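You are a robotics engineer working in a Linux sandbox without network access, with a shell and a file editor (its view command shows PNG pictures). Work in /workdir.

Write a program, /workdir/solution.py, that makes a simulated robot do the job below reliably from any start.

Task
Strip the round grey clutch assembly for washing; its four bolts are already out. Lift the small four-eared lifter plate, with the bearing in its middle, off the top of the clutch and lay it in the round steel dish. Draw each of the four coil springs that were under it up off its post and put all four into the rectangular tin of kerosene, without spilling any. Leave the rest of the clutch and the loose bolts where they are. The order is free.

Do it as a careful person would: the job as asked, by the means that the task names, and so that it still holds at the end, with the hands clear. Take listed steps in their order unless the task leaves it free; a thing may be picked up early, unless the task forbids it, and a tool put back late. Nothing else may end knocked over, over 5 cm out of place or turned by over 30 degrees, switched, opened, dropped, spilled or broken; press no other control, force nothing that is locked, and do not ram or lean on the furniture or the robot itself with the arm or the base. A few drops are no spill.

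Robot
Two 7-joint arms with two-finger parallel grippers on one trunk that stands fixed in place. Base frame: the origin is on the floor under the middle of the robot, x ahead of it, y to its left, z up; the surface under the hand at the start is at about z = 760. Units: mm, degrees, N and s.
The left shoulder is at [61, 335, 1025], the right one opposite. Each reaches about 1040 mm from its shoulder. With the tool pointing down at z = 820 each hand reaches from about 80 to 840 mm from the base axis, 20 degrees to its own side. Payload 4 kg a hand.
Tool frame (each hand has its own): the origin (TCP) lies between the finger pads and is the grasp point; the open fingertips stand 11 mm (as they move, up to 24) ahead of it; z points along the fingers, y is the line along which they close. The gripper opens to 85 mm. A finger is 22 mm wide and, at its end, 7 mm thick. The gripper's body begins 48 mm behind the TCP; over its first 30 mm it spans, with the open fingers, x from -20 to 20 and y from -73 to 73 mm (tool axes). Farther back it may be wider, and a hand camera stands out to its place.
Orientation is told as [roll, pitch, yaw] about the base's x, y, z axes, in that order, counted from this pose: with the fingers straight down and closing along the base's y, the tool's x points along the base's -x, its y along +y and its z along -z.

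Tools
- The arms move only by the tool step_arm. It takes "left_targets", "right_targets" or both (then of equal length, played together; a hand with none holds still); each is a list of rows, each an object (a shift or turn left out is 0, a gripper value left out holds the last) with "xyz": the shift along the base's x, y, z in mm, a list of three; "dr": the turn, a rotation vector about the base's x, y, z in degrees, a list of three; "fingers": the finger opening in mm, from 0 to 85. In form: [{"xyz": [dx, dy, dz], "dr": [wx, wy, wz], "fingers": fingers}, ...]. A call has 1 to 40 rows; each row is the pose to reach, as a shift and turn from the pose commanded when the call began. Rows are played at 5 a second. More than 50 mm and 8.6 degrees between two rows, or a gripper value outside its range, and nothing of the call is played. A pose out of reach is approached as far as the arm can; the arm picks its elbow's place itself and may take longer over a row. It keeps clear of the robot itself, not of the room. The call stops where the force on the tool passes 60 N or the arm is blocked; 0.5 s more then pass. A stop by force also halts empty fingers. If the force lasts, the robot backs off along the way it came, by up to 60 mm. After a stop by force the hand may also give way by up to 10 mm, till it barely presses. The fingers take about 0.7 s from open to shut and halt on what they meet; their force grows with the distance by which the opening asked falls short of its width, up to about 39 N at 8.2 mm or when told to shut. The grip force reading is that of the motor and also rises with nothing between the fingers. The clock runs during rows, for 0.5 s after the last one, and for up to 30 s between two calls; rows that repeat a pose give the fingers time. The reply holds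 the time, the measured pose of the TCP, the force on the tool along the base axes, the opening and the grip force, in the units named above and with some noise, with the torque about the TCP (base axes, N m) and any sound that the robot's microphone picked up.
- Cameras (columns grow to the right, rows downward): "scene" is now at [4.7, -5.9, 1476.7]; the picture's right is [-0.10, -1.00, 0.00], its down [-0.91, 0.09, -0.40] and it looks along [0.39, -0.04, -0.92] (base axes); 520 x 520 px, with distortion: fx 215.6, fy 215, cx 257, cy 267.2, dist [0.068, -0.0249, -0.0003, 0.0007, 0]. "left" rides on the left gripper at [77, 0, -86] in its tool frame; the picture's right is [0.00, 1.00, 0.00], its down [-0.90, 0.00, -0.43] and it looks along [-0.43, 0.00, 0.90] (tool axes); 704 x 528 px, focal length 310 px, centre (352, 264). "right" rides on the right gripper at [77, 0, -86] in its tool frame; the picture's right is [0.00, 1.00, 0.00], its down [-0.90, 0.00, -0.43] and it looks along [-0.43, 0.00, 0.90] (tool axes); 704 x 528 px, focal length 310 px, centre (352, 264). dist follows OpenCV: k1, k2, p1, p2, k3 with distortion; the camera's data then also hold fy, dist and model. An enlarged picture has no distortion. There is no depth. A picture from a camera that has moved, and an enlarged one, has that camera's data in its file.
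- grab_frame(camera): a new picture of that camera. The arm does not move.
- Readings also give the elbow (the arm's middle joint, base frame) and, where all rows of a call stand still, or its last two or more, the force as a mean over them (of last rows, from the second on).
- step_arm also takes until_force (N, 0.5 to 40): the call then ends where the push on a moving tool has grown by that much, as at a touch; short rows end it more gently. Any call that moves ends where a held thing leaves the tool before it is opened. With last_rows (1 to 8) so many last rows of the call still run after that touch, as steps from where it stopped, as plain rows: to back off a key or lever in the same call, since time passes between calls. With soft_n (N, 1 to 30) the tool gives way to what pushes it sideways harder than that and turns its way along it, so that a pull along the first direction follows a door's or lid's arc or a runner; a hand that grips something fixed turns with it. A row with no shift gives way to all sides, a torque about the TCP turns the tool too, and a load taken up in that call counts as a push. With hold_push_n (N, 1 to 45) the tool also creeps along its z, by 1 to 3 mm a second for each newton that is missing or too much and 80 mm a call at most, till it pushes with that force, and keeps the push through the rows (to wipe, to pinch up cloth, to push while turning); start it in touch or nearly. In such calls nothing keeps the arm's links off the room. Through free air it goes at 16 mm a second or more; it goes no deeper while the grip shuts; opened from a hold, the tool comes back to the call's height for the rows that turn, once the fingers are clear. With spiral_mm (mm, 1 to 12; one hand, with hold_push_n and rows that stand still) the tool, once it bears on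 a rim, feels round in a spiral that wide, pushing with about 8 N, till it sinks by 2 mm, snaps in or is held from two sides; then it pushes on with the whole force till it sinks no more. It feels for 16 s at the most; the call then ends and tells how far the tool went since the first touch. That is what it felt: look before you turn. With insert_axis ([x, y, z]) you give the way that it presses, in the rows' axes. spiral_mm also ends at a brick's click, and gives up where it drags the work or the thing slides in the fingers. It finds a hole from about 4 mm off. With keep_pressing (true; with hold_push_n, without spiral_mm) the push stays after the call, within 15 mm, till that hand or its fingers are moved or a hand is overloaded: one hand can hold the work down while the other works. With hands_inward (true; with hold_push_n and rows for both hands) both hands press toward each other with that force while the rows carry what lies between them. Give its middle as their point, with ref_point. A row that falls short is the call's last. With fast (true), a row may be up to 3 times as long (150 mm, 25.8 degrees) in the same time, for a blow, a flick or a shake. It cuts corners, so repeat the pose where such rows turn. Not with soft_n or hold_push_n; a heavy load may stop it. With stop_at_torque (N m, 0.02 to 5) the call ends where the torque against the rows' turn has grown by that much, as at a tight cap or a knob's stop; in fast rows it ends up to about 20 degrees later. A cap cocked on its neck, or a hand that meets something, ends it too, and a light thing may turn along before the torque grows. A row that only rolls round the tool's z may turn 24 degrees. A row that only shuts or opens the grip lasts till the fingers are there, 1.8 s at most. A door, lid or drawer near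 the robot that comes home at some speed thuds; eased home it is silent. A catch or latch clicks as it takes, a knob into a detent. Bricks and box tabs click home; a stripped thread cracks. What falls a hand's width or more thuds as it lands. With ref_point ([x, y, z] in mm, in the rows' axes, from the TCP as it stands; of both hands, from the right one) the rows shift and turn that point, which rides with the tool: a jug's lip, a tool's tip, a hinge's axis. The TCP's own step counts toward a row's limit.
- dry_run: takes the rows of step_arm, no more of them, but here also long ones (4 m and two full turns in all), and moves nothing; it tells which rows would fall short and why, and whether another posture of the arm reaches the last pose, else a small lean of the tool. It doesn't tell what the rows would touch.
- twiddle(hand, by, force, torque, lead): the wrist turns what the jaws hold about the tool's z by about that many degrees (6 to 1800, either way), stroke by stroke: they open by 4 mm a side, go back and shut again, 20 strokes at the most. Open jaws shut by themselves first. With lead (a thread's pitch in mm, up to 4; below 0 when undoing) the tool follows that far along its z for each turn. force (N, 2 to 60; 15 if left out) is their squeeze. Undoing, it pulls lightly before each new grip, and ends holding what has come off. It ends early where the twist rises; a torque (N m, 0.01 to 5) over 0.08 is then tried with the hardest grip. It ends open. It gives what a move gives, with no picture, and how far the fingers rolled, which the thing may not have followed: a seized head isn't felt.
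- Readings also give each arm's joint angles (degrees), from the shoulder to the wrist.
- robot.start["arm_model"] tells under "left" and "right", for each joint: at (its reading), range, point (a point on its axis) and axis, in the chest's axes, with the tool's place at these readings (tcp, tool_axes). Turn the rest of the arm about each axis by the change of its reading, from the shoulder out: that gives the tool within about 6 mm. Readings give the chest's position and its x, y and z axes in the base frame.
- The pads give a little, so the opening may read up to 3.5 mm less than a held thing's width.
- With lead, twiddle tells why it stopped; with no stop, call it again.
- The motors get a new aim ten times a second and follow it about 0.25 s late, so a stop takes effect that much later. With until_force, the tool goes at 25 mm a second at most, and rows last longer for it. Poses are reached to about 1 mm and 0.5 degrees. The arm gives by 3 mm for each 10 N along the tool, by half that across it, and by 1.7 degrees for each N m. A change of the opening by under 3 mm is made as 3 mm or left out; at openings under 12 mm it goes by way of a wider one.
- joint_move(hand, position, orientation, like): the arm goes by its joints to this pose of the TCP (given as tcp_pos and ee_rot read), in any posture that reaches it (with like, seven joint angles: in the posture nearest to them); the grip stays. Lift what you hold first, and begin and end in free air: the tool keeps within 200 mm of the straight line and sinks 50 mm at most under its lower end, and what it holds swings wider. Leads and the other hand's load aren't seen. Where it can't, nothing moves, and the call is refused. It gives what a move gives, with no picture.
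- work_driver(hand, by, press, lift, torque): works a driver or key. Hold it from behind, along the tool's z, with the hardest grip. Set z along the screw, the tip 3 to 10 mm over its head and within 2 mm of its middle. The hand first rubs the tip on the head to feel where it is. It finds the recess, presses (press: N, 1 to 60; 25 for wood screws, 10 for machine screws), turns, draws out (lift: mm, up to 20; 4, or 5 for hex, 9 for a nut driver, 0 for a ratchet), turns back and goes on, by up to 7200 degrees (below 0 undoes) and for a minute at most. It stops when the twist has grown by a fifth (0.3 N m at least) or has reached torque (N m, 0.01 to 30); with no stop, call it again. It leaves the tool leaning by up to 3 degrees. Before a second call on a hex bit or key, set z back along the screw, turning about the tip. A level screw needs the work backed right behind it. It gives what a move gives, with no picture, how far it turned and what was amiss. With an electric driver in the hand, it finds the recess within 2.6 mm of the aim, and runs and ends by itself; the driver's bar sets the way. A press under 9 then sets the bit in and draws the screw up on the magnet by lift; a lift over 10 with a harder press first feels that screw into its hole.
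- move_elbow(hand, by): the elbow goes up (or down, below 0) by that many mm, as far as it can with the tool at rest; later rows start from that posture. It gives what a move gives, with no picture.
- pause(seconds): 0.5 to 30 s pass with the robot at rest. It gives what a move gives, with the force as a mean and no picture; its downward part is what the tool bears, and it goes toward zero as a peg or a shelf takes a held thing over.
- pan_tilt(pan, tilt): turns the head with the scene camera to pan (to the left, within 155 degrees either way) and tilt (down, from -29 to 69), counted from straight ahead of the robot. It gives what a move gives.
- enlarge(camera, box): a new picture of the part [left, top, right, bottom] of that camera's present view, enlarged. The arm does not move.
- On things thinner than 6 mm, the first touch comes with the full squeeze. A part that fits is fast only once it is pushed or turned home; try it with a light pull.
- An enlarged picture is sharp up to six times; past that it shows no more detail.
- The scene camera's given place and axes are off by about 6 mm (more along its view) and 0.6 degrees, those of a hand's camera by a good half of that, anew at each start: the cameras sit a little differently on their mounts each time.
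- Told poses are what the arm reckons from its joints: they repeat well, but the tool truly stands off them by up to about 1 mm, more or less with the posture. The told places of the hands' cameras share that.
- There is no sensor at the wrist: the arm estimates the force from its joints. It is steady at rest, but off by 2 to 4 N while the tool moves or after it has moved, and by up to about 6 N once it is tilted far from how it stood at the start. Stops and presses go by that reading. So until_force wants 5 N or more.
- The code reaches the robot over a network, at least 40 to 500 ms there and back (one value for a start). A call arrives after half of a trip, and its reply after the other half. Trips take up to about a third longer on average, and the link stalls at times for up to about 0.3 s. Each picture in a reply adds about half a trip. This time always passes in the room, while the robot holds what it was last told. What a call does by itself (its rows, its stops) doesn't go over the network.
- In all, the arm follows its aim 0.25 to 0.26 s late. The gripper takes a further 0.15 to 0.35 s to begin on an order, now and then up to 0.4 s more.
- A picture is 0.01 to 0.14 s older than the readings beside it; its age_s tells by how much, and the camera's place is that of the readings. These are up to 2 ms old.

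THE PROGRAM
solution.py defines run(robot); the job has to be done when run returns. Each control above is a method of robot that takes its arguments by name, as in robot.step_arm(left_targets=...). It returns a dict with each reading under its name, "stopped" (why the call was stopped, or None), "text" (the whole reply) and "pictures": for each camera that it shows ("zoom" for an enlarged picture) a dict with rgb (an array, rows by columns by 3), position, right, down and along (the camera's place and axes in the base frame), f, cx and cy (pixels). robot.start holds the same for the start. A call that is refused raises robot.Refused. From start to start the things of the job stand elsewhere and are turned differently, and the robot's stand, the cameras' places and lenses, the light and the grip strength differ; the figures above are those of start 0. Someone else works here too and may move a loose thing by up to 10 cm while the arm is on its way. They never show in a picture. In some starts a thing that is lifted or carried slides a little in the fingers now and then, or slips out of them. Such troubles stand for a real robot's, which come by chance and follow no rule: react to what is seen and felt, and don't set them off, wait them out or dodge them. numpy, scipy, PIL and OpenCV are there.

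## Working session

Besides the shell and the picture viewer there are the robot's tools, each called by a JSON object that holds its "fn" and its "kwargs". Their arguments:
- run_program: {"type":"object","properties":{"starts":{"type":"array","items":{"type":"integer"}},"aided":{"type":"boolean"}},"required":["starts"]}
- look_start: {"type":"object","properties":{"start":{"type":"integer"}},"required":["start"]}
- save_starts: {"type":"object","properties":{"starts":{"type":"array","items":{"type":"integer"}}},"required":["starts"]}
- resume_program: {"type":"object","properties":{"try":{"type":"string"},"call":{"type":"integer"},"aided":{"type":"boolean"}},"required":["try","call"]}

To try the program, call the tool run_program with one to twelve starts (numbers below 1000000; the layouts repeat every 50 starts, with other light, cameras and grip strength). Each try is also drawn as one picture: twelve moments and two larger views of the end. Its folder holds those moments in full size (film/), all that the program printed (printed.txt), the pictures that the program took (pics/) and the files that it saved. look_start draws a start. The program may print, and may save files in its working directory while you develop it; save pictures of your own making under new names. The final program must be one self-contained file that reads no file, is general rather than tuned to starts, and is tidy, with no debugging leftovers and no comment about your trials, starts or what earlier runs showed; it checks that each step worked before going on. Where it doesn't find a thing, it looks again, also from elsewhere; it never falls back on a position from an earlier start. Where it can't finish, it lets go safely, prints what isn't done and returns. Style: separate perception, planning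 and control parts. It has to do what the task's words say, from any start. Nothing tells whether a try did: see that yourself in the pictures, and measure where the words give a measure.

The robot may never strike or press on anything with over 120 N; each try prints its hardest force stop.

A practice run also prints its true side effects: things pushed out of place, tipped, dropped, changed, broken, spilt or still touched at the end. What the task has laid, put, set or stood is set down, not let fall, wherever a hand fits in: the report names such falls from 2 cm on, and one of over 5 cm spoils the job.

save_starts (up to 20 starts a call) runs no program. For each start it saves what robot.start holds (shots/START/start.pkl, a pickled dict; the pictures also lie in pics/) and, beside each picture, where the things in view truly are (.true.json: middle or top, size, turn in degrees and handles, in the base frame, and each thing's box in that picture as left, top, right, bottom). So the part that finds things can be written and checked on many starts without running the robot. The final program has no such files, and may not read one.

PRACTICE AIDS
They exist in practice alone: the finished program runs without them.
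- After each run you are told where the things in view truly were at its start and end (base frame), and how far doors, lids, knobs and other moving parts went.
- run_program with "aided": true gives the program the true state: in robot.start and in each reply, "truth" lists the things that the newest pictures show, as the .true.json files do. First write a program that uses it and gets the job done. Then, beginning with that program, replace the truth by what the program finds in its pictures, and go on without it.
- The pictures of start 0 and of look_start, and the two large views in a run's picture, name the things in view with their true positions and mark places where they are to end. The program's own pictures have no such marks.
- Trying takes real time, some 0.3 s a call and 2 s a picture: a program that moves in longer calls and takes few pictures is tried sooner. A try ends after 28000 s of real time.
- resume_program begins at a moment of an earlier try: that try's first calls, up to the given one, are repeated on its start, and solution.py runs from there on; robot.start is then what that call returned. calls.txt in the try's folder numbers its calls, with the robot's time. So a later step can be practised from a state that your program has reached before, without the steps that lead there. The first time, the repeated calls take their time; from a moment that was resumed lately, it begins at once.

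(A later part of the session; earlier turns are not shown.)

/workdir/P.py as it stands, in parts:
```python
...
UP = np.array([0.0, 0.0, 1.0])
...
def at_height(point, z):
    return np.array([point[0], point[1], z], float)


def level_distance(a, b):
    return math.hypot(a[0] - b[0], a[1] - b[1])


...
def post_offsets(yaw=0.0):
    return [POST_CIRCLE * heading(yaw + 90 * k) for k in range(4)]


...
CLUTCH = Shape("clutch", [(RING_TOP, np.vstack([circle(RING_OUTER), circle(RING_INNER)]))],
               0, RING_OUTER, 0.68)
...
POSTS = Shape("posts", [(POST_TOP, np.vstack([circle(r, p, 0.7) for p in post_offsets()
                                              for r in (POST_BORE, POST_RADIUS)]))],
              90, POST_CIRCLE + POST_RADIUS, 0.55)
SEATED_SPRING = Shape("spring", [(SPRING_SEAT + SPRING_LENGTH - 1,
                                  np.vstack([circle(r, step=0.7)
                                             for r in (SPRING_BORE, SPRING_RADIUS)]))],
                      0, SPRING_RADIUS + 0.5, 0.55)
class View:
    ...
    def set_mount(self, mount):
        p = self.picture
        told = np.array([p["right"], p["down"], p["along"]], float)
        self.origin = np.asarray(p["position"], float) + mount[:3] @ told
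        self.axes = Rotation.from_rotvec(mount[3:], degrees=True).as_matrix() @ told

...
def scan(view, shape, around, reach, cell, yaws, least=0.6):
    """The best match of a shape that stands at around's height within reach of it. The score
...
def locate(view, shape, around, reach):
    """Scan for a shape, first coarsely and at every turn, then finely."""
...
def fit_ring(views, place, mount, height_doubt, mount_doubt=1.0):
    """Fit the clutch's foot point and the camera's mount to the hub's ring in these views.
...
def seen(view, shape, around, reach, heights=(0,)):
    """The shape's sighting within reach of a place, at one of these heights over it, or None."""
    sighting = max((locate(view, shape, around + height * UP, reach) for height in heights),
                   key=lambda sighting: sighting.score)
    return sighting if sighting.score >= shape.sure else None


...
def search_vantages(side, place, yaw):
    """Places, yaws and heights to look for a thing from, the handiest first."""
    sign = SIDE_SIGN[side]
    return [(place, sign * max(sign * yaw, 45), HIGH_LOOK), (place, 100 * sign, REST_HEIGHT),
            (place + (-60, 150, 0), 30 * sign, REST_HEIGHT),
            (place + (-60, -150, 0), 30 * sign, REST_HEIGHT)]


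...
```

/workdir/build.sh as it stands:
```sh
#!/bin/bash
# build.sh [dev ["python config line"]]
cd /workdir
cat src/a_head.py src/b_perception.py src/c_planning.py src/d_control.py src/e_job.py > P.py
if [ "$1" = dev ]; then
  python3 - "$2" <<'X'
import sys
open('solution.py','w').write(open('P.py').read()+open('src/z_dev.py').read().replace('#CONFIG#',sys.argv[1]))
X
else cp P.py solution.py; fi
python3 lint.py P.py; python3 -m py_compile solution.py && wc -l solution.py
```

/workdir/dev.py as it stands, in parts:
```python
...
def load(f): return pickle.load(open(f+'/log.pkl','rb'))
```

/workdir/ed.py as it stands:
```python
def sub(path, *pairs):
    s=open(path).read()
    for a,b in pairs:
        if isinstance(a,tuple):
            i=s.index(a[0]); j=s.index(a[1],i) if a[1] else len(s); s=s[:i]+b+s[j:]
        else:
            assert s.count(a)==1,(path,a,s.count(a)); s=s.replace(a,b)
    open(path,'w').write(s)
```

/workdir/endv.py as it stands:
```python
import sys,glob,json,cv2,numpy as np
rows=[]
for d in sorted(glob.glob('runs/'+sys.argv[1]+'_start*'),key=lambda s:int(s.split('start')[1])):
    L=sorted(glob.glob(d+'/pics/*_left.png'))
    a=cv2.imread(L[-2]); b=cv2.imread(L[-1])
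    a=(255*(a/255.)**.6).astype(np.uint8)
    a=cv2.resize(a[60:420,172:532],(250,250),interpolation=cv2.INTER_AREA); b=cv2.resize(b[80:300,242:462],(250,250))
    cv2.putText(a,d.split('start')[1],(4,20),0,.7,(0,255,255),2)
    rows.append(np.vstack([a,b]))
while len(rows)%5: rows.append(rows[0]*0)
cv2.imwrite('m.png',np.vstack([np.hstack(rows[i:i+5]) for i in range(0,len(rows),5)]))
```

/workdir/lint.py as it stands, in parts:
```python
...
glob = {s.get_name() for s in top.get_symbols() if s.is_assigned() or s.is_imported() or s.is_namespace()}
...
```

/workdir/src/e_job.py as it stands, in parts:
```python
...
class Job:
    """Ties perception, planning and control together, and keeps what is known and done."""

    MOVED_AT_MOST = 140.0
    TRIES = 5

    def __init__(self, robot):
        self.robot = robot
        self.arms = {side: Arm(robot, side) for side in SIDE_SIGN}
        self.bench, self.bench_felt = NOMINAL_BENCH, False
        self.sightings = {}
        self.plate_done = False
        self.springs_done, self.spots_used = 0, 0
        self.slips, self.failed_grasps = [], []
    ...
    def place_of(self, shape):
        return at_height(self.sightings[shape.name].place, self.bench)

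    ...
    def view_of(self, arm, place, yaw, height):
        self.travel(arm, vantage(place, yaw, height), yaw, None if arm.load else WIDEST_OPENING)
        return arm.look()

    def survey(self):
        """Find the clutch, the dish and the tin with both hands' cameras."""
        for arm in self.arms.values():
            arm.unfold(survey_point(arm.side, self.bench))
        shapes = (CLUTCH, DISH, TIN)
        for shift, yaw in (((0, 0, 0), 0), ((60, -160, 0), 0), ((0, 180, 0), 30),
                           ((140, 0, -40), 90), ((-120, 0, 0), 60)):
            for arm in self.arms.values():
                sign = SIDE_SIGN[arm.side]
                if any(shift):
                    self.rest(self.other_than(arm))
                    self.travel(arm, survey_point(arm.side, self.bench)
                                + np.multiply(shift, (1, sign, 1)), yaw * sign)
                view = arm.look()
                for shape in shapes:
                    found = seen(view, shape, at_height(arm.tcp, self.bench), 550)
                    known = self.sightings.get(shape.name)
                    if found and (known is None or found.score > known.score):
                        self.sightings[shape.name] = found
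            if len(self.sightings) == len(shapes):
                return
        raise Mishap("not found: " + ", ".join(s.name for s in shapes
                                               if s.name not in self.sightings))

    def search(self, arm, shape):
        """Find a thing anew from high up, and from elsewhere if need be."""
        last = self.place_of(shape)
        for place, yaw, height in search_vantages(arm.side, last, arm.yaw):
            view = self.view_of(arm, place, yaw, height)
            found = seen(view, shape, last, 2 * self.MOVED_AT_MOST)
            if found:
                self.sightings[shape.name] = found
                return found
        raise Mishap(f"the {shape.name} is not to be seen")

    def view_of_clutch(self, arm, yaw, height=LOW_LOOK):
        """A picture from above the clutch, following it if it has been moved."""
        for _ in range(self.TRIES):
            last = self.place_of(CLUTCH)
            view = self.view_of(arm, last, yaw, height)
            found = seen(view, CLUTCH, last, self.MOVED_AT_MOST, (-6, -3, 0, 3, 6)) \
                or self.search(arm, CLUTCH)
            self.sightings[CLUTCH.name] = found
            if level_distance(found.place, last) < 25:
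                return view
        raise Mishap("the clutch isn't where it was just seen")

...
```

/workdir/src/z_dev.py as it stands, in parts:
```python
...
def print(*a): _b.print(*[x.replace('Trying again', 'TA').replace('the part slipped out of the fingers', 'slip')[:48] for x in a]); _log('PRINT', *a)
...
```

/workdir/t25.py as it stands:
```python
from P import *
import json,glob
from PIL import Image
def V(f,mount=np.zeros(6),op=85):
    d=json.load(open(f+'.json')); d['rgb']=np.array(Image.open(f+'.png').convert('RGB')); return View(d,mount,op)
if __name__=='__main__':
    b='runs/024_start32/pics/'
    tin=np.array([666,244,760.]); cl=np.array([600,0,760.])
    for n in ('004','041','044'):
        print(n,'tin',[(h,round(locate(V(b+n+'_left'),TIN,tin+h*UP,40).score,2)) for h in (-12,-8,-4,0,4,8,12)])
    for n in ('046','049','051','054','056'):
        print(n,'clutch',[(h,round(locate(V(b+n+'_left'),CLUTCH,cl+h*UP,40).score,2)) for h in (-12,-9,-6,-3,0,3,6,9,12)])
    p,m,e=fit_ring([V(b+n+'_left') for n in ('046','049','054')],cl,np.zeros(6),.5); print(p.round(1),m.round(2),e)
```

```bash
cd /workdir; python3 - <<'X'
from ed import sub
sub('src/e_job.py',
("""    MOVED_AT_MOST = 140.0
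""","""    MOVED_AT_MOST = 140.0
    SEEMING_HEIGHTS = (-8, 0, 8)      # of the bench, to a camera that isn't yet calibrated
"""),
("""                    found = seen(view, shape, at_height(arm.tcp, self.bench), 550)
""","""                    found = seen(view, shape, at_height(arm.tcp, self.bench), 550,
                                 self.SEEMING_HEIGHTS)
"""),
("""        last = self.place_of(shape)
        for place, yaw, height in search_vantages(arm.side, last, arm.yaw):
            view = self.view_of(arm, place, yaw, height)
            found = seen(view, shape, last, 2 * self.MOVED_AT_MOST)
""","""        last = self.place_of(shape)
        for place, yaw, height in search_vantages(arm.side, last, arm.yaw):
            view = self.view_of(arm, place, yaw, height)
            found = seen(view, shape, last, 2 * self.MOVED_AT_MOST,
                         (0,) if arm.calibrated else self.SEEMING_HEIGHTS)
"""),
("self.MOVED_AT_MOST, (-6, -3, 0, 3, 6))","self.MOVED_AT_MOST, range(-15, 16, 3))"))
X
./build.sh dev ""
cat > t28.py <<'X'
import glob,re,numpy as np,collections
D=collections.defaultdict(list)
for f in sorted(glob.glob('runs/019*/log.txt')+glob.glob('runs/02[01]*/log.txt')):
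    for fn,name,rest in re.findall(r'(locate|still_there) (posts|lifter plate|dish|tin) (.*) t',open(f).read()):
        m=re.search(r'array\(\[([^\]]*)\]\), [-\d.]+, ([-\d.]+)\)',rest)
        if fn=='locate' and name in('dish','tin'): continue
        z=round(float(m.group(1).split(',')[2])/20)*20 if m else 0
        D[fn,name,z].append(float(m.group(2)) if m else 0)
for k,a in sorted(D.items()): print(k,len(a),np.histogram(a,np.arange(0,1.01,.1))[0])
X
python3 t28.py
cat > t29.py <<'X'
from t25 import *
# spring/no-spring scores on the clutch pictures of the unaided runs
on=[];off=[];po=[]
for d in sorted(glob.glob('runs/02[34]*')):
    L=[f[:-4] for f in sorted(glob.glob(d+'/pics/*_left.png'))]
    vs=[V(f) for f in L[2:]]
    last=vs[-1]; c0=at_height(last.origin+last.axes[2]*190-0*UP,760)
    c=max((locate(last,CLUTCH,c0+h*UP,100) for h in range(-12,13,3)),key=lambda s:s.score).place; c[2]=760
    cv=[v for v in vs if level_distance(v.origin,c)<70 and v.origin[2]<1060]
    p,m,e=fit_ring(cv[:3],c,np.zeros(6),.5)
    for v in cv[2:]:
        v.set_mount(m); ps=locate(v,POSTS,p,3); po.append(ps.score)
        for o in post_offsets(ps.yaw):
            s=scan(v,SEATED_SPRING,p+o,1.2,.4,[0.]).score; (on if s>.55 else off).append(s)
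print(len(on),np.sort(on)[:4].round(2),len(off),np.sort(off)[-4:].round(2),np.sort(po)[:4].round(2))
X
python3 t29.py
```

```text
1546 solution.py
('locate', 'lifter plate', 780) 42 [ 0  0  2  0  0  0  4 25 11  0]
('locate', 'lifter plate', 800) 171 [  0   1 138  10   0   0   1   9  12   0]
('locate', 'posts', 760) 149 [  0   0   0   0   0   0   0  31 118   0]
('still_there', 'dish', 0) 1 [1 0 0 0 0 0 0 0 0 0]
('still_there', 'dish', 760) 20 [ 0  0  0  0  0  4 14  2  0  0]
('still_there', 'tin', 760) 78 [ 0  0  0  0  0  0  0  0 27 51]
202 [0.66 0.69 0.71 0.72] 202 [0.4  0.4  0.41 0.43] [0.71 0.76 0.76 0.76]
```

{"fn": "run_program", "kwargs": {"starts": [32], "aided": true}}

```text
start 32: the program ran to its end; ended at 216 s after 99 calls; force stops 0; side effects: none; picture: runs/025_start32/film.png
truly, at the start (base frame, mm): clutch lifter plate middle [600.0, -1.0, 804.0], turned -90.0 degrees; parts dish top [496.0, -411.0, 774.0], turned -59.0 degrees; worn clutch spring middle [618.0, -18.0, 785.0], turned -90.0 degrees; kerosene wash tin middle [666.0, 244.0, 797.0], turned -170.0 degrees; worn clutch spring middle [582.0, 18.0, 785.0], turned -90.0 degrees; worn clutch spring middle [582.0, -18.0, 785.0], turned -90.0 degrees; lifter bearing ring middle [600.0, 0.0, 804.0], turned to 0.0 degrees (shut 0.0, open 360.0); ribbed clutch hub middle [600.0, 0.0, 778.0], turned -90.0 degrees; clutch pressure plate middle [600.0, 0.0, 780.0], turned -90.0 degrees; steel parts dish middle [496.0, -411.0, 781.0], turned -59.0 degrees
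truly, at the end (base frame, mm): clutch lifter plate middle [494.0, -411.0, 778.0], turned -90.0 degrees; parts dish top [496.0, -411.0, 774.0], turned -59.0 degrees; kerosene wash tin middle [666.0, 244.0, 797.0], turned -170.0 degrees; lifter bearing ring middle [494.0, -410.0, 778.0], turned to 0.0 degrees (shut 0.0, open 360.0); steel parts dish middle [496.0, -411.0, 781.0], turned -59.0 degrees
truly, parts that move: lifter bearing ring turns from 0 (shut) to 360 (open) degrees: 0 at the start, 0 to 0 on the way, 0 at the end; main bearing ring turns from 0 (shut) to 360 (open) degrees: 0 at the start, 0 to 0 on the way, 0 at the end
Done: the lifter plate lies in the dish and the 
clock 216.0 calls 99
```

```bash
cd /workdir; ./build.sh; md5sum solution.py; grep -c -E "pickle|truth|CONFIG|open\(" solution.py
```

```text
1427 solution.py
75231d9a25b8c4bf2ed0e4dcf8163aa2  solution.py
0
```

{"fn": "run_program", "kwargs": {"starts": [40,41,42,43,44,45,46,47,48,49]}}

```text
start 40: the program ran to its end; ended at 228 s after 108 calls; force stops 0; side effects: none; picture: runs/026_start40/film.png
truly, at the start (base frame, mm): clutch lifter plate middle [650.0, -1.0, 804.0], turned -90.0 degrees; parts dish top [594.0, -224.0, 774.0], turned 61.0 degrees; kerosene wash tin middle [577.0, 258.0, 797.0], turned -92.0 degrees; worn clutch spring middle [668.0, 18.0, 785.0], turned -90.0 degrees; worn clutch spring middle [632.0, 18.0, 785.0], turned -90.0 degrees; worn clutch spring middle [632.0, -19.0, 785.0], turned -90.0 degrees; steel parts dish middle [594.0, -224.0, 781.0], turned 61.0 degrees; lifter bearing ring middle [650.0, 0.0, 804.0], turned to 0.0 degrees (shut 0.0, open 360.0); ribbed clutch hub middle [650.0, 0.0, 778.0], turned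 -90.0 degrees
truly, at the end (base frame, mm): clutch lifter plate middle [592.0, -226.0, 778.0], turned -91.0 degrees; parts dish top [594.0, -224.0, 774.0], turned 61.0 degrees; kerosene wash tin middle [577.0, 258.0, 797.0], turned -92.0 degrees; lifter bearing ring middle [592.0, -225.0, 778.0], turned to 0.0 degrees (shut 0.0, open 360.0); steel parts dish middle [594.0, -224.0, 781.0], turned 61.0 degrees
truly, parts that move: lifter bearing ring turns from 0 (shut) to 360 (open) degrees: 0 at the start, 0 to 0 on the way, 0 at the end; main bearing ring turns from 0 (shut) to 360 (open) degrees: 0 at the start, 0 to 0 on the way, 0 at the end; connecting rod turns from 0 (shut) to 360 (open) degrees: 0 at the start, 0 to 0 on the way, 0 at the end
Trying again: the part slipped out of the fingers.
Done: the lifter plate lies in the dish and the springs are in the tin.

start 41: the program ran to its end; ended at 199 s after 99 calls; force stops 0; side effects: none; picture: runs/026_start41/film.png
truly, at the start (base frame, mm): clutch lifter plate middle [550.0, -51.0, 804.0], turned -90.0 degrees; parts dish top [498.0, -286.0, 774.0], turned 6.0 degrees; worn clutch spring middle [568.0, -69.0, 785.0], turned -90.0 degrees; kerosene wash tin middle [407.0, 322.0, 797.0], turned -138.0 degrees; worn clutch spring middle [568.0, -32.0, 785.0], turned -90.0 degrees; worn clutch spring middle [532.0, -32.0, 785.0], turned -90.0 degrees; worn clutch spring middle [532.0, -68.0, 785.0], turned -90.0 degrees; lifter bearing ring middle [550.0, -50.0, 804.0], turned to 0.0 degrees (shut 0.0, open 360.0); steel parts dish middle [498.0, -286.0, 781.0], turned 6.0 degrees; ribbed clutch hub middle [550.0, -50.0, 778.0], turned -90.0 degrees; clutch pressure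 plate middle [550.0, -50.0, 780.0], turned -90.0 degrees
truly, at the end (base frame, mm): clutch lifter plate middle [499.0, -286.0, 778.0], turned -91.0 degrees; parts dish top [498.0, -286.0, 774.0], turned 6.0 degrees; kerosene wash tin middle [407.0, 322.0, 797.0], turned -138.0 degrees; lifter bearing ring middle [499.0, -285.0, 778.0], turned to 0.0 degrees (shut 0.0, open 360.0); steel parts dish middle [498.0, -286.0, 781.0], turned 6.0 degrees
truly, parts that move: lifter bearing ring turns from 0 (shut) to 360 (open) degrees: 0 at the start, 0 to 0 on the way, 0 at the end; main bearing ring turns from 0 (shut) to 360 (open) degrees: 0 at the start, 0 to 0 on the way, 0 at the end; connecting rod turns from 0 (shut) to 360 (open) degrees: 0 at the start, 0 to 0 on the way, 0 at the end
Done: the lifter plate lies in the dish and the springs are in the tin.

start 42: the program ran to its end; ended at 210 s after 99 calls; force stops 0; side effects: none; picture: runs/026_start42/film.png
truly, at the start (base frame, mm): clutch lifter plate middle [550.0, -1.0, 804.0], turned -90.0 degrees; parts dish top [394.0, -394.0, 774.0], turned -91.0 degrees; worn clutch spring middle [568.0, -19.0, 785.0], turned -90.0 degrees; kerosene wash tin middle [514.0, 251.0, 797.0], turned -138.0 degrees; worn clutch spring middle [568.0, 18.0, 785.0], turned -90.0 degrees; worn clutch spring middle [532.0, 18.0, 785.0], turned -90.0 degrees; worn clutch spring middle [532.0, -18.0, 785.0], turned -90.0 degrees; lifter bearing ring middle [550.0, 0.0, 804.0], turned to 0.0 degrees (shut 0.0, open 360.0); ribbed clutch hub middle [550.0, 0.0, 778.0], turned -90.0 degrees; clutch pressure plate middle [550.0, 0.0, 780.0], turned -90.0 degrees; steel parts dish middle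 [394.0, -394.0, 781.0], turned -91.0 degrees; clutch bolt middle [690.0, -119.0, 771.0], turned -90.0 degrees
truly, at the end (base frame, mm): clutch lifter plate middle [391.0, -396.0, 778.0], turned -90.0 degrees; parts dish top [394.0, -394.0, 774.0], turned -91.0 degrees; kerosene wash tin middle [514.0, 251.0, 797.0], turned -138.0 degrees; lifter bearing ring middle [391.0, -395.0, 778.0], turned to 0.0 degrees (shut 0.0, open 360.0); steel parts dish middle [394.0, -394.0, 781.0], turned -91.0 degrees
truly, parts that move: lifter bearing ring turns from 0 (shut) to 360 (open) degrees: 0 at the start, 0 to 0 on the way, 0 at the end; main bearing ring turns from 0 (shut) to 360 (open) degrees: 0 at the start, 0 to 0 on the way, 0 at the end; connecting rod turns from 0 (shut) to 360 (open) degrees: 0 at the start, 0 to 0 on the way, 0 at the end
Done: the lifter plate lies in the dish and the springs are in the tin.

start 43: the program ran to its end; ended at 210 s after 99 calls; force stops 0; side effects: none; picture: runs/026_start43/film.png
truly, at the start (base frame, mm): clutch lifter plate middle [650.0, -1.0, 804.0], turned -90.0 degrees; parts dish top [670.0, -258.0, 774.0], turned -112.0 degrees; worn clutch spring middle [668.0, -19.0, 785.0], turned -90.0 degrees; kerosene wash tin middle [578.0, 260.0, 797.0], turned 74.0 degrees; worn clutch spring middle [668.0, 18.0, 785.0], turned -90.0 degrees; worn clutch spring middle [632.0, 18.0, 785.0], turned -90.0 degrees; worn clutch spring middle [632.0, -19.0, 785.0], turned -90.0 degrees; lifter bearing ring middle [650.0, 0.0, 804.0], turned to 0.0 degrees (shut 0.0, open 360.0); ribbed clutch hub middle [650.0, 0.0, 778.0], turned -90.0 degrees; clutch pressure plate middle [650.0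, 0.0, 780.0], turned -90.0 degrees; steel parts dish middle [670.0, -258.0, 781.0], turned -112.0 degrees
truly, at the end (base frame, mm): clutch lifter plate middle [669.0, -258.0, 778.0], turned -91.0 degrees; parts dish top [670.0, -258.0, 774.0], turned -112.0 degrees; kerosene wash tin middle [578.0, 260.0, 797.0], turned 74.0 degrees; lifter bearing ring middle [669.0, -257.0, 778.0], turned to -0.0 degrees (shut 0.0, open 360.0)
truly, parts that move: lifter bearing ring turns from 0 (shut) to 360 (open) degrees: 0 at the start, 0 to 0 on the way, -0 at the end; main bearing ring turns from 0 (shut) to 360 (open) degrees: 0 at the start, 0 to 0 on the way, 0 at the end
Done: the lifter plate lies in the dish and the springs are in the tin.

start 44: the program ran to its end; ended at 203 s after 99 calls; force stops 0; side effects: none; picture: runs/026_start44/film.png
truly, at the start (base frame, mm): clutch lifter plate middle [600.0, 49.0, 804.0], turned -90.0 degrees; parts dish top [453.0, -29.0, 774.0], turned 89.0 degrees; worn clutch spring middle [618.0, 31.0, 785.0], turned -90.0 degrees; kerosene wash tin middle [476.0, 410.0, 797.0], turned -7.0 degrees; worn clutch spring middle [618.0, 68.0, 785.0], turned -90.0 degrees; worn clutch spring middle [582.0, 68.0, 785.0], turned -90.0 degrees; worn clutch spring middle [582.0, 31.0, 785.0], turned -90.0 degrees; steel parts dish middle [453.0, -29.0, 781.0], turned 89.0 degrees; lifter bearing ring middle [600.0, 50.0, 804.0], turned to 0.0 degrees (shut 0.0, open 360.0)
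truly, at the end (base frame, mm): clutch lifter plate middle [452.0, -28.0, 778.0], turned -91.0 degrees; parts dish top [453.0, -29.0, 774.0], turned 89.0 degrees; kerosene wash tin middle [476.0, 410.0, 797.0], turned -7.0 degrees
truly, parts that move: lifter bearing ring turns from 0 (shut) to 360 (open) degrees: 0 at the start, 0 to 0 on the way, 0 at the end; main bearing ring turns from 0 (shut) to 360 (open) degrees: 0 at the start, 0 to 0 on the way, 0 at the end; connecting rod turns from 0 (shut) to 360 (open) degrees: 0 at the start, 0 to 0 on the way, 0 at the end
Done: the lifter plate lies in the dish and the springs are in the tin.

start 45: the program ran to its end; ended at 294 s after 159 calls; force stops 0; side effects: none; picture: runs/026_start45/film.png
truly, at the start (base frame, mm): clutch lifter plate middle [600.0, -1.0, 804.0], turned -90.0 degrees; parts dish top [500.0, -401.0, 774.0], turned -91.0 degrees; worn clutch spring middle [618.0, -19.0, 785.0], turned -90.0 degrees; kerosene wash tin middle [527.0, 358.0, 797.0], turned 18.0 degrees; worn clutch spring middle [618.0, 18.0, 785.0], turned -90.0 degrees; worn clutch spring middle [582.0, 18.0, 785.0], turned -90.0 degrees; worn clutch spring middle [582.0, -19.0, 785.0], turned -90.0 degrees; steel parts dish middle [500.0, -401.0, 781.0], turned -91.0 degrees; lifter bearing ring middle [600.0, 0.0, 804.0], turned to 0.0 degrees (shut 0.0, open 360.0); ribbed clutch hub middle [600.0, 0.0, 778.0], turned -90.0 degrees; clutch pressure plate middle [600.0, 0.0, 780.0], turned -90.0 degrees; clutch bolt middle [740.0, -119.0, 771.0], turned -90.0 degrees; clutch bolt middle [778.0, -164.0, 765.0], turned -5.0 degrees; clutch bolt middle [803.0, -164.0, 765.0], turned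 57.0 degrees; clutch bolt middle [806.0, -123.0, 765.0], turned 35.0 degrees
truly, at the end (base frame, mm): clutch lifter plate middle [499.0, -403.0, 778.0], turned -90.0 degrees; parts dish top [500.0, -401.0, 774.0], turned -91.0 degrees; kerosene wash tin middle [527.0, 358.0, 797.0], turned 18.0 degrees; worn clutch spring middle [511.0, 329.0, 772.0], turned -1.0 degrees; lifter bearing ring middle [499.0, -402.0, 778.0], turned to 0.0 degrees (shut 0.0, open 360.0); steel parts dish middle [500.0, -401.0, 781.0], turned -91.0 degrees
truly, parts that move: lifter bearing ring turns from 0 (shut) to 360 (open) degrees: 0 at the start, 0 to 0 on the way, 0 at the end; main bearing ring turns from 0 (shut) to 360 (open) degrees: 0 at the start, 0 to 0 on the way, 0 at the end; lower bearing ring turns from 0 (shut) to 360 (open) degrees: 0 at the start, 0 to 0 on the way, 0 at the end
Trying again: the part slipped out of the fingers.
Done: the lifter plate lies in the dish and the springs are in the tin.

start 46: the program ran to its end; ended at 217 s after 99 calls; force stops 0; side effects: none; picture: runs/026_start46/film.png
truly, at the start (base frame, mm): clutch lifter plate middle [650.0, -1.0, 804.0], turned -90.0 degrees; parts dish top [467.0, -246.0, 774.0], turned -6.0 degrees; worn clutch spring middle [668.0, -18.0, 785.0], turned -90.0 degrees; kerosene wash tin middle [593.0, 249.0, 797.0], turned 134.0 degrees; worn clutch spring middle [668.0, 18.0, 785.0], turned -90.0 degrees; worn clutch spring middle [632.0, 18.0, 785.0], turned -90.0 degrees; worn clutch spring middle [632.0, -18.0, 785.0], turned -90.0 degrees; steel parts dish middle [467.0, -246.0, 781.0], turned -6.0 degrees; lifter bearing ring middle [650.0, 0.0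, 804.0], turned to 0.0 degrees (shut 0.0, open 360.0); ribbed clutch hub middle [650.0, 0.0, 778.0], turned -90.0 degrees; clutch pressure plate middle [650.0, 0.0, 780.0], turned -90.0 degrees
truly, at the end (base frame, mm): clutch lifter plate middle [466.0, -248.0, 778.0], turned -91.0 degrees; parts dish top [467.0, -246.0, 774.0], turned -6.0 degrees; kerosene wash tin middle [593.0, 249.0, 797.0], turned 133.0 degrees; lifter bearing ring middle [466.0, -247.0, 778.0], turned to -0.0 degrees (shut 0.0, open 360.0); steel parts dish middle [467.0, -246.0, 781.0], turned -6.0 degrees
truly, parts that move: lifter bearing ring turns from 0 (shut) to 360 (open) degrees: 0 at the start, 0 to 0 on the way, -0 at the end; main bearing ring turns from 0 (shut) to 360 (open) degrees: 0 at the start, 0 to 0 on the way, 0 at the end; connecting rod turns from 0 (shut) to 360 (open) degrees: 0 at the start, 0 to 0 on the way, 0 at the end
Done: the lifter plate lies in the dish and the springs are in the tin.

start 47: the program ran to its end; ended at 213 s after 99 calls; force stops 0; side effects: none; picture: runs/026_start47/film.png
truly, at the start (base frame, mm): clutch lifter plate middle [650.0, 49.0, 804.0], turned -90.0 degrees; parts dish top [603.0, -266.0, 774.0], turned 34.0 degrees; kerosene wash tin middle [598.0, 324.0, 797.0], turned -63.0 degrees; worn clutch spring middle [668.0, 68.0, 785.0], turned -90.0 degrees; worn clutch spring middle [632.0, 68.0, 785.0], turned -90.0 degrees; worn clutch spring middle [632.0, 31.0, 785.0], turned -90.0 degrees; lifter bearing ring middle [650.0, 50.0, 804.0], turned to 0.0 degrees (shut 0.0, open 360.0); steel parts dish middle [603.0, -266.0, 781.0], turned 34.0 degrees; ribbed clutch hub middle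 [650.0, 50.0, 778.0], turned -90.0 degrees; clutch pressure plate middle [650.0, 50.0, 780.0], turned -90.0 degrees
truly, at the end (base frame, mm): clutch lifter plate middle [601.0, -267.0, 778.0], turned -91.0 degrees; parts dish top [603.0, -266.0, 774.0], turned 34.0 degrees; kerosene wash tin middle [598.0, 324.0, 797.0], turned -63.0 degrees; lifter bearing ring middle [601.0, -266.0, 778.0], turned to 0.0 degrees (shut 0.0, open 360.0); steel parts dish middle [603.0, -266.0, 781.0], turned 34.0 degrees
truly, parts that move: lifter bearing ring turns from 0 (shut) to 360 (open) degrees: 0 at the start, 0 to 0 on the way, 0 at the end; main bearing ring turns from 0 (shut) to 360 (open) degrees: 0 at the start, 0 to 0 on the way, 0 at the end; connecting rod turns from 0 (shut) to 360 (open) degrees: 0 at the start, 0 to 0 on the way, 0 at the end
Done: the lifter plate lies in the dish and the springs are in the tin.

start 48: the program ran to its end; ended at 225 s after 99 calls; force stops 0; side effects: none; picture: runs/026_start48/film.png
truly, at the start (base frame, mm): clutch lifter plate middle [600.0, -1.0, 804.0], turned -90.0 degrees; parts dish top [610.0, -317.0, 774.0], turned 92.0 degrees; worn clutch spring middle [618.0, -18.0, 785.0], turned -90.0 degrees; kerosene wash tin middle [698.0, 179.0, 797.0], turned -3.0 degrees; worn clutch spring middle [618.0, 18.0, 785.0], turned -90.0 degrees; worn clutch spring middle [582.0, 18.0, 785.0], turned -90.0 degrees; worn clutch spring middle [582.0, -18.0, 785.0], turned -90.0 degrees; steel parts dish middle [610.0, -317.0, 781.0], turned 92.0 degrees; lifter bearing ring middle [600.0, 0.0, 804.0], turned to 0.0 degrees (shut 0.0, open 360.0); ribbed clutch hub middle [600.0,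 0.0, 778.0], turned -90.0 degrees; clutch pressure plate middle [600.0, 0.0, 780.0], turned -90.0 degrees; clutch bolt middle [740.0, -119.0, 771.0], turned -90.0 degrees; clutch bolt middle [778.0, -163.0, 765.0], turned -5.0 degrees; clutch bolt middle [803.0, -164.0, 765.0], turned 57.0 degrees; clutch bolt middle [806.0, -123.0, 765.0], turned 35.0 degrees
truly, at the end (base frame, mm): clutch lifter plate middle [609.0, -317.0, 778.0], turned -91.0 degrees; parts dish top [610.0, -317.0, 774.0], turned 92.0 degrees; kerosene wash tin middle [698.0, 179.0, 797.0], turned -3.0 degrees; lifter bearing ring middle [609.0, -317.0, 778.0], turned to -0.0 degrees (shut 0.0, open 360.0); steel parts dish middle [610.0, -317.0, 781.0], turned 92.0 degrees
truly, parts that move: lifter bearing ring turns from 0 (shut) to 360 (open) degrees: 0 at the start, 0 to 0 on the way, -0 at the end; main bearing ring turns from 0 (shut) to 360 (open) degrees: 0 at the start, 0 to 0 on the way, 0 at the end; connecting rod turns from 0 (shut) to 360 (open) degrees: 0 at the start, 0 to 0 on the way, 0 at the end
Done: the lifter plate lies in the dish and the springs are in the tin.

start 49: the program ran to its end; ended at 184 s after 99 calls; force stops 0; side effects: none; picture: runs/026_start49/film.png
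truly, at the start (base frame, mm): clutch lifter plate middle [600.0, -1.0, 804.0], turned -90.0 degrees; parts dish top [429.0, -155.0, 774.0], turned -68.0 degrees; worn clutch spring middle [618.0, -19.0, 785.0], turned -90.0 degrees; kerosene wash tin middle [576.0, 249.0, 797.0], turned 89.0 degrees; worn clutch spring middle [618.0, 18.0, 785.0], turned -90.0 degrees; worn clutch spring middle [582.0, 18.0, 785.0], turned -90.0 degrees; worn clutch spring middle [582.0, -19.0, 785.0], turned -90.0 degrees; steel parts dish middle [429.0, -155.0, 781.0], turned -68.0 degrees; lifter bearing ring middle [600.0, 0.0, 804.0], turned to 0.0 degrees (shut 0.0, open 360.0); ribbed clutch hub middle [600.0, 0.0, 778.0], turned -90.0 degrees; clutch pressure plate middle [600.0, 0.0, 780.0], turned -90.0 degrees
truly, at the end (base frame, mm): clutch lifter plate middle [428.0, -157.0, 778.0], turned -90.0 degrees; parts dish top [429.0, -155.0, 774.0], turned -68.0 degrees; kerosene wash tin middle [576.0, 249.0, 797.0], turned 89.0 degrees; lifter bearing ring middle [428.0, -156.0, 778.0], turned to -0.0 degrees (shut 0.0, open 360.0)
truly, parts that move: lifter bearing ring turns from 0 (shut) to 360 (open) degrees: 0 at the start, 0 to 0 on the way, -0 at the end; main bearing ring turns from 0 (shut) to 360 (open) degrees: 0 at the start, 0 to 0 on the way, 0 at the end; connecting rod turns from 0 (shut) to 360 (open) degrees: 0 at the start, 0 to 0 on the way, 0 at the end
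Done: the lifter plate lies in the dish and the springs are in the tin.
```

```bash
cd /workdir; python3 endv.py 026; for s in 40 45; do echo $s; for f in runs/026_start$s/pics/*.json; do python3 -c "
import json;d=json.load(open('$f'));print('$f'.split('/')[-1][:5],[round(x) for x in d['position']][:2],end=' ')"; done; echo; done | cut -c1-1100
```

```text
40
000_l [360, 146] 000_r [333, -207] 000_s [19, 2] 004_l [464, 290] 005_r [462, -290] 010_r [547, -175] 013_r [688, 42] 015_r [678, 25] 018_r [621, 30] 028_r [540, -171] 035_r [558, -190] 036_r [558, -190] 038_z [558, -190] 042_l [525, 207] 044_l [619, -48] 047_l [630, -36] 049_l [686, -20] 060_l [643, 220] 066_l [628, 244] 069_l [686, -18] 079_l [647, 223] 085_l [668, 244] 087_l [686, -18] 098_l [686, -19] 108_l [645, 218] 114_l [624, 195] 116_l [686, -18] 126_l [646, 219] 132_l [665, 196] 134_l [687, -18] 
45
000_l [361, 140] 000_r [417, -225] 000_s [26, 8] 003_l [463, 290] 004_r [463, -290] 009_r [447, -347] 012_r [640, 43] 014_r [630, 27] 017_r [575, 32] 027_r [445, -343] 035_r [463, -366] 036_r [463, -366] 037_z [463, -366] 041_l [474, 306] 044_l [569, -48] 046_l [580, -37] 049_l [635, -23] 059_l [594, 312] 066_l [612, 344] 069_l [636, -20] 081_l [635, -20] 084_l [624, -61] 085_z [624, -61] 087_l [536, 13] 088_z [536, 13] 091_l [662, 25] 092_z [662, 25] 094_l [588, -64] 095_z [588, -64] 105_l [594, 316] 111_l [620, 304] 113_l [636, -22] 116_l [623, -60] 117_z [623, -60] 119_l [536, 12] 120_z [536, 12] 122_l [663, 25] 123_z [663, 25] 125_l [587, -66] 126_z [587, -66] 136_l [593, 317] 142_l [567, 328] 144_l [635, -22] 146_l [624, -61] 147_z [624, -61] 150_l [535, 12] 151_z [535, 12] 153_l [662, 24] 154_z [662, 24] 156_l [587, -65] 157_z [587, -65] 160_z [626, 150] 161_z [626, 150] 163_l [604, 78] 164_z [604, 78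] 166_l [514, 153] 167_z [515, 153] 169_l [642, 163] 170_z [642, 163] 172_l [566, 75] 173_z [567, 76] 181_l [529, 281] 187_l [512, 255] 189_l [634, -21] 
```

View /workdir/m.png

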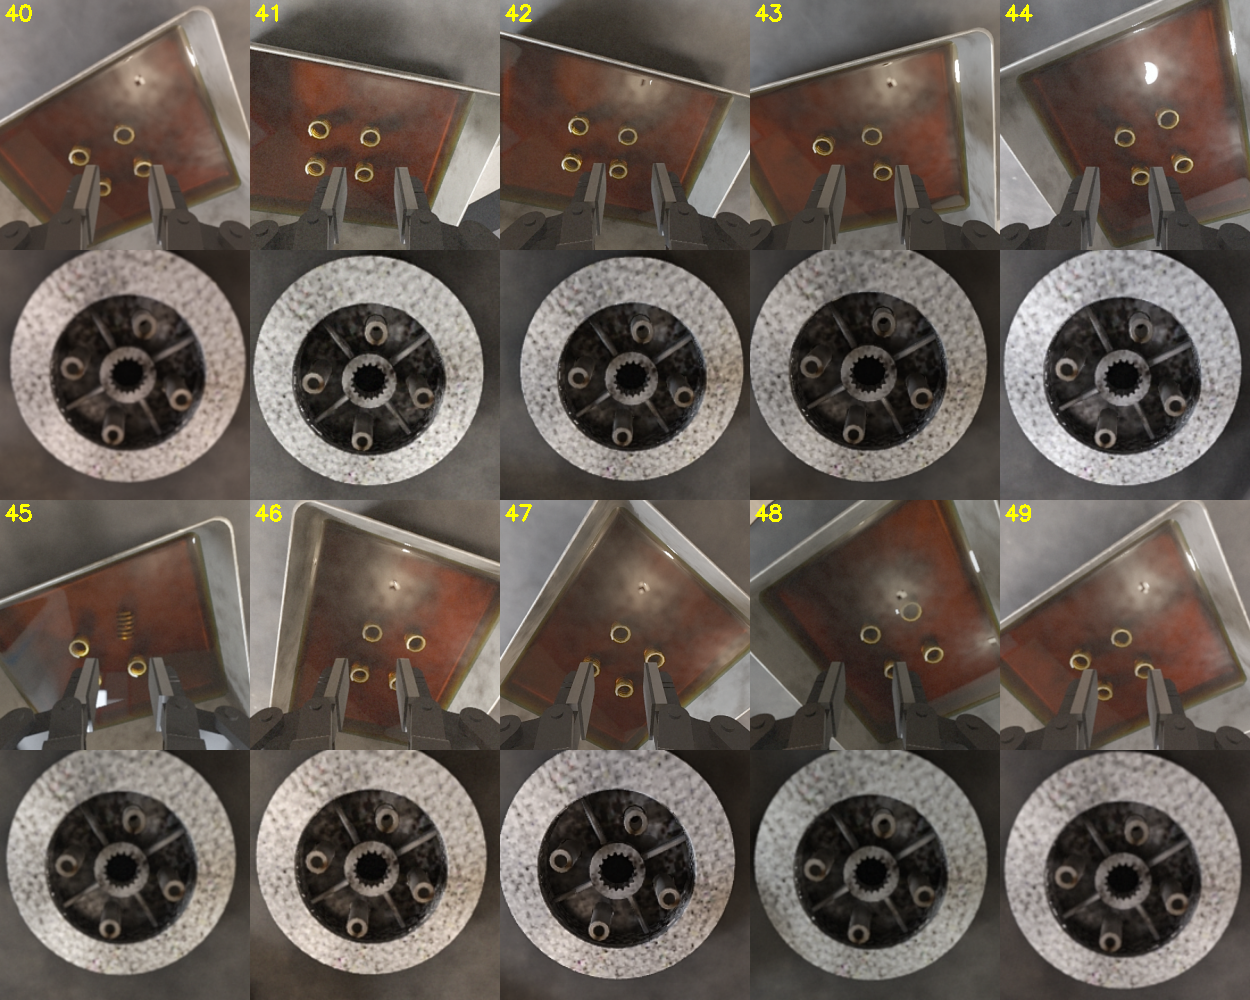

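```bash
cd /workdir; python3 - <<'X'
import glob,cv2,numpy as np
def g(f,box): 
    a=cv2.imread(f); a=(255*(a/255.)**.7).astype(np.uint8)[box[1]:box[3],box[0]:box[2]]; a=cv2.resize(a,(230,230))
    cv2.putText(a,f.split('start')[1][:2]+':'+f.split('/')[-1][:3],(4,20),0,.6,(0,255,255),2); return a
L=sorted(glob.glob('runs/026_start43/pics/*_left.png'))
ims=[g(L[-5],(172,60,532,420)),g(L[-2],(172,60,532,420)),g('runs/026_start40/pics/087_left.png',(242,80,462,300)),g('runs/026_start40/pics/098_left.png',(242,80,462,300)),g('runs/026_start45/pics/166_left.png',(120,0,584,400))]
cv2.imwrite('m.png',np.hstack(ims))
X
cmp solution.py runs/026_start49/solution.py && echo same; python3 lint.py solution.py; grep -n "#" solution.py | grep -v "====\|----" | cut -c1-90 | head -30
```

```text
same
17:# The parts. Heights count from the bench.
22:RING_TOP, RING_OUTER, RING_INNER = 31.0, 56.0, 37.4      # the bright top ring of the h
57:# Perception
60:# A shape is a set of level edge curves; a curve is rows of x, y and the angle of the n
61:# It looks the same after a turn by period, and counts as seen from the score "sure" on
331:# A Part is a line drawing in space: points with their tangents. field tells where a p
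332:# shows such lines. Lines that lie "fade" farther from the camera count less, and thos
333:# direction make up no more than the share "cap" of a score. From the score "likely" o
334:# first match is worth a closer look; from "sure" on, one in close views counts as the
449:# A rest is a way in which a fallen part may lie: its middle is within reach of a poin
450:# at one of some heights over it, and it has one of the turns.
513:# Planning
520:LOW_LOOK, HIGH_LOOK, REST_HEIGHT = 115.0, 260.0, 340.0      # of the TCP, above the be
521:HANDOVER_OVERLAP = 11.5      # of the two hands' fingertips, with the plate between
523:BENCH_BOXES = ([20, 20, 372, 284], [332, 20, 684, 284])      # of a picture, clear of 
525:# The hand's outline in steps: height over the fingertips, half its width, how far it 
526:# out beyond the finger's face, and how far at least beyond the tool's axis.
529:# A Hold is a way to pinch a part that is so wide there: with the fingertips at "tips"
530:# better up to "spare" deeper. The awkwardness ranks the holds on one part.
533:# A Grasp puts the fingertips round "tips", and they shut from opening to width, give 
534:# the leeway. Before that they feel for a floor that lies "gap" below, unless gap is N
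535:# What they then hold reaches "hang" below the tips and "radius" about its middle.
825:# Control
984:# The job
991:    SEEMING_HEIGHTS = (-8, 0, 8)      # of the bench, to a camera that isn't yet calib
```

View /workdir/m.png

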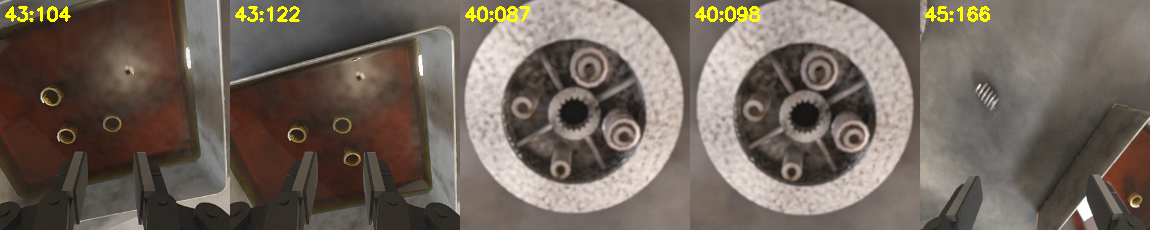

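```bash
cd /workdir; grep -l -i -E "not done|stopping" runs/00*/printed.txt runs/01[0-4]*/printed.txt | head -12; for f in $(grep -l -i -E "not done|stopping" runs/00*/printed.txt | head -3); do echo "== $f"; grep -c -i truth $(dirname $f)/solution.py; tail -5 $f | cut -c1-130; done; ls -d runs/00* | sed 's/_start.*//' | uniq -c | tr '\n' ' '
```

```text
runs/007_start56/printed.txt
runs/010_start112/printed.txt
runs/010_start113/printed.txt
runs/010_start114/printed.txt
runs/010_start115/printed.txt
runs/011_start112/printed.txt
runs/011_start114/printed.txt
runs/011_start115/printed.txt
runs/011_start116/printed.txt
runs/012_start119/printed.txt
runs/013_start151/printed.txt
runs/013_start152/printed.txt
== runs/007_start56/printed.txt
1
Trying again: the right hand was held back.
Trying again: the part slipped out of the fingers.
Not done: the lifter plate isn't in the dish.
Not done: 0 of 4 springs are in the tin.
clock 64.8 calls 42
      1 runs/002       1 runs/003       6 runs/004      12 runs/005       2 runs/006      12 runs/007       1 runs/008      12 runs/009 
```

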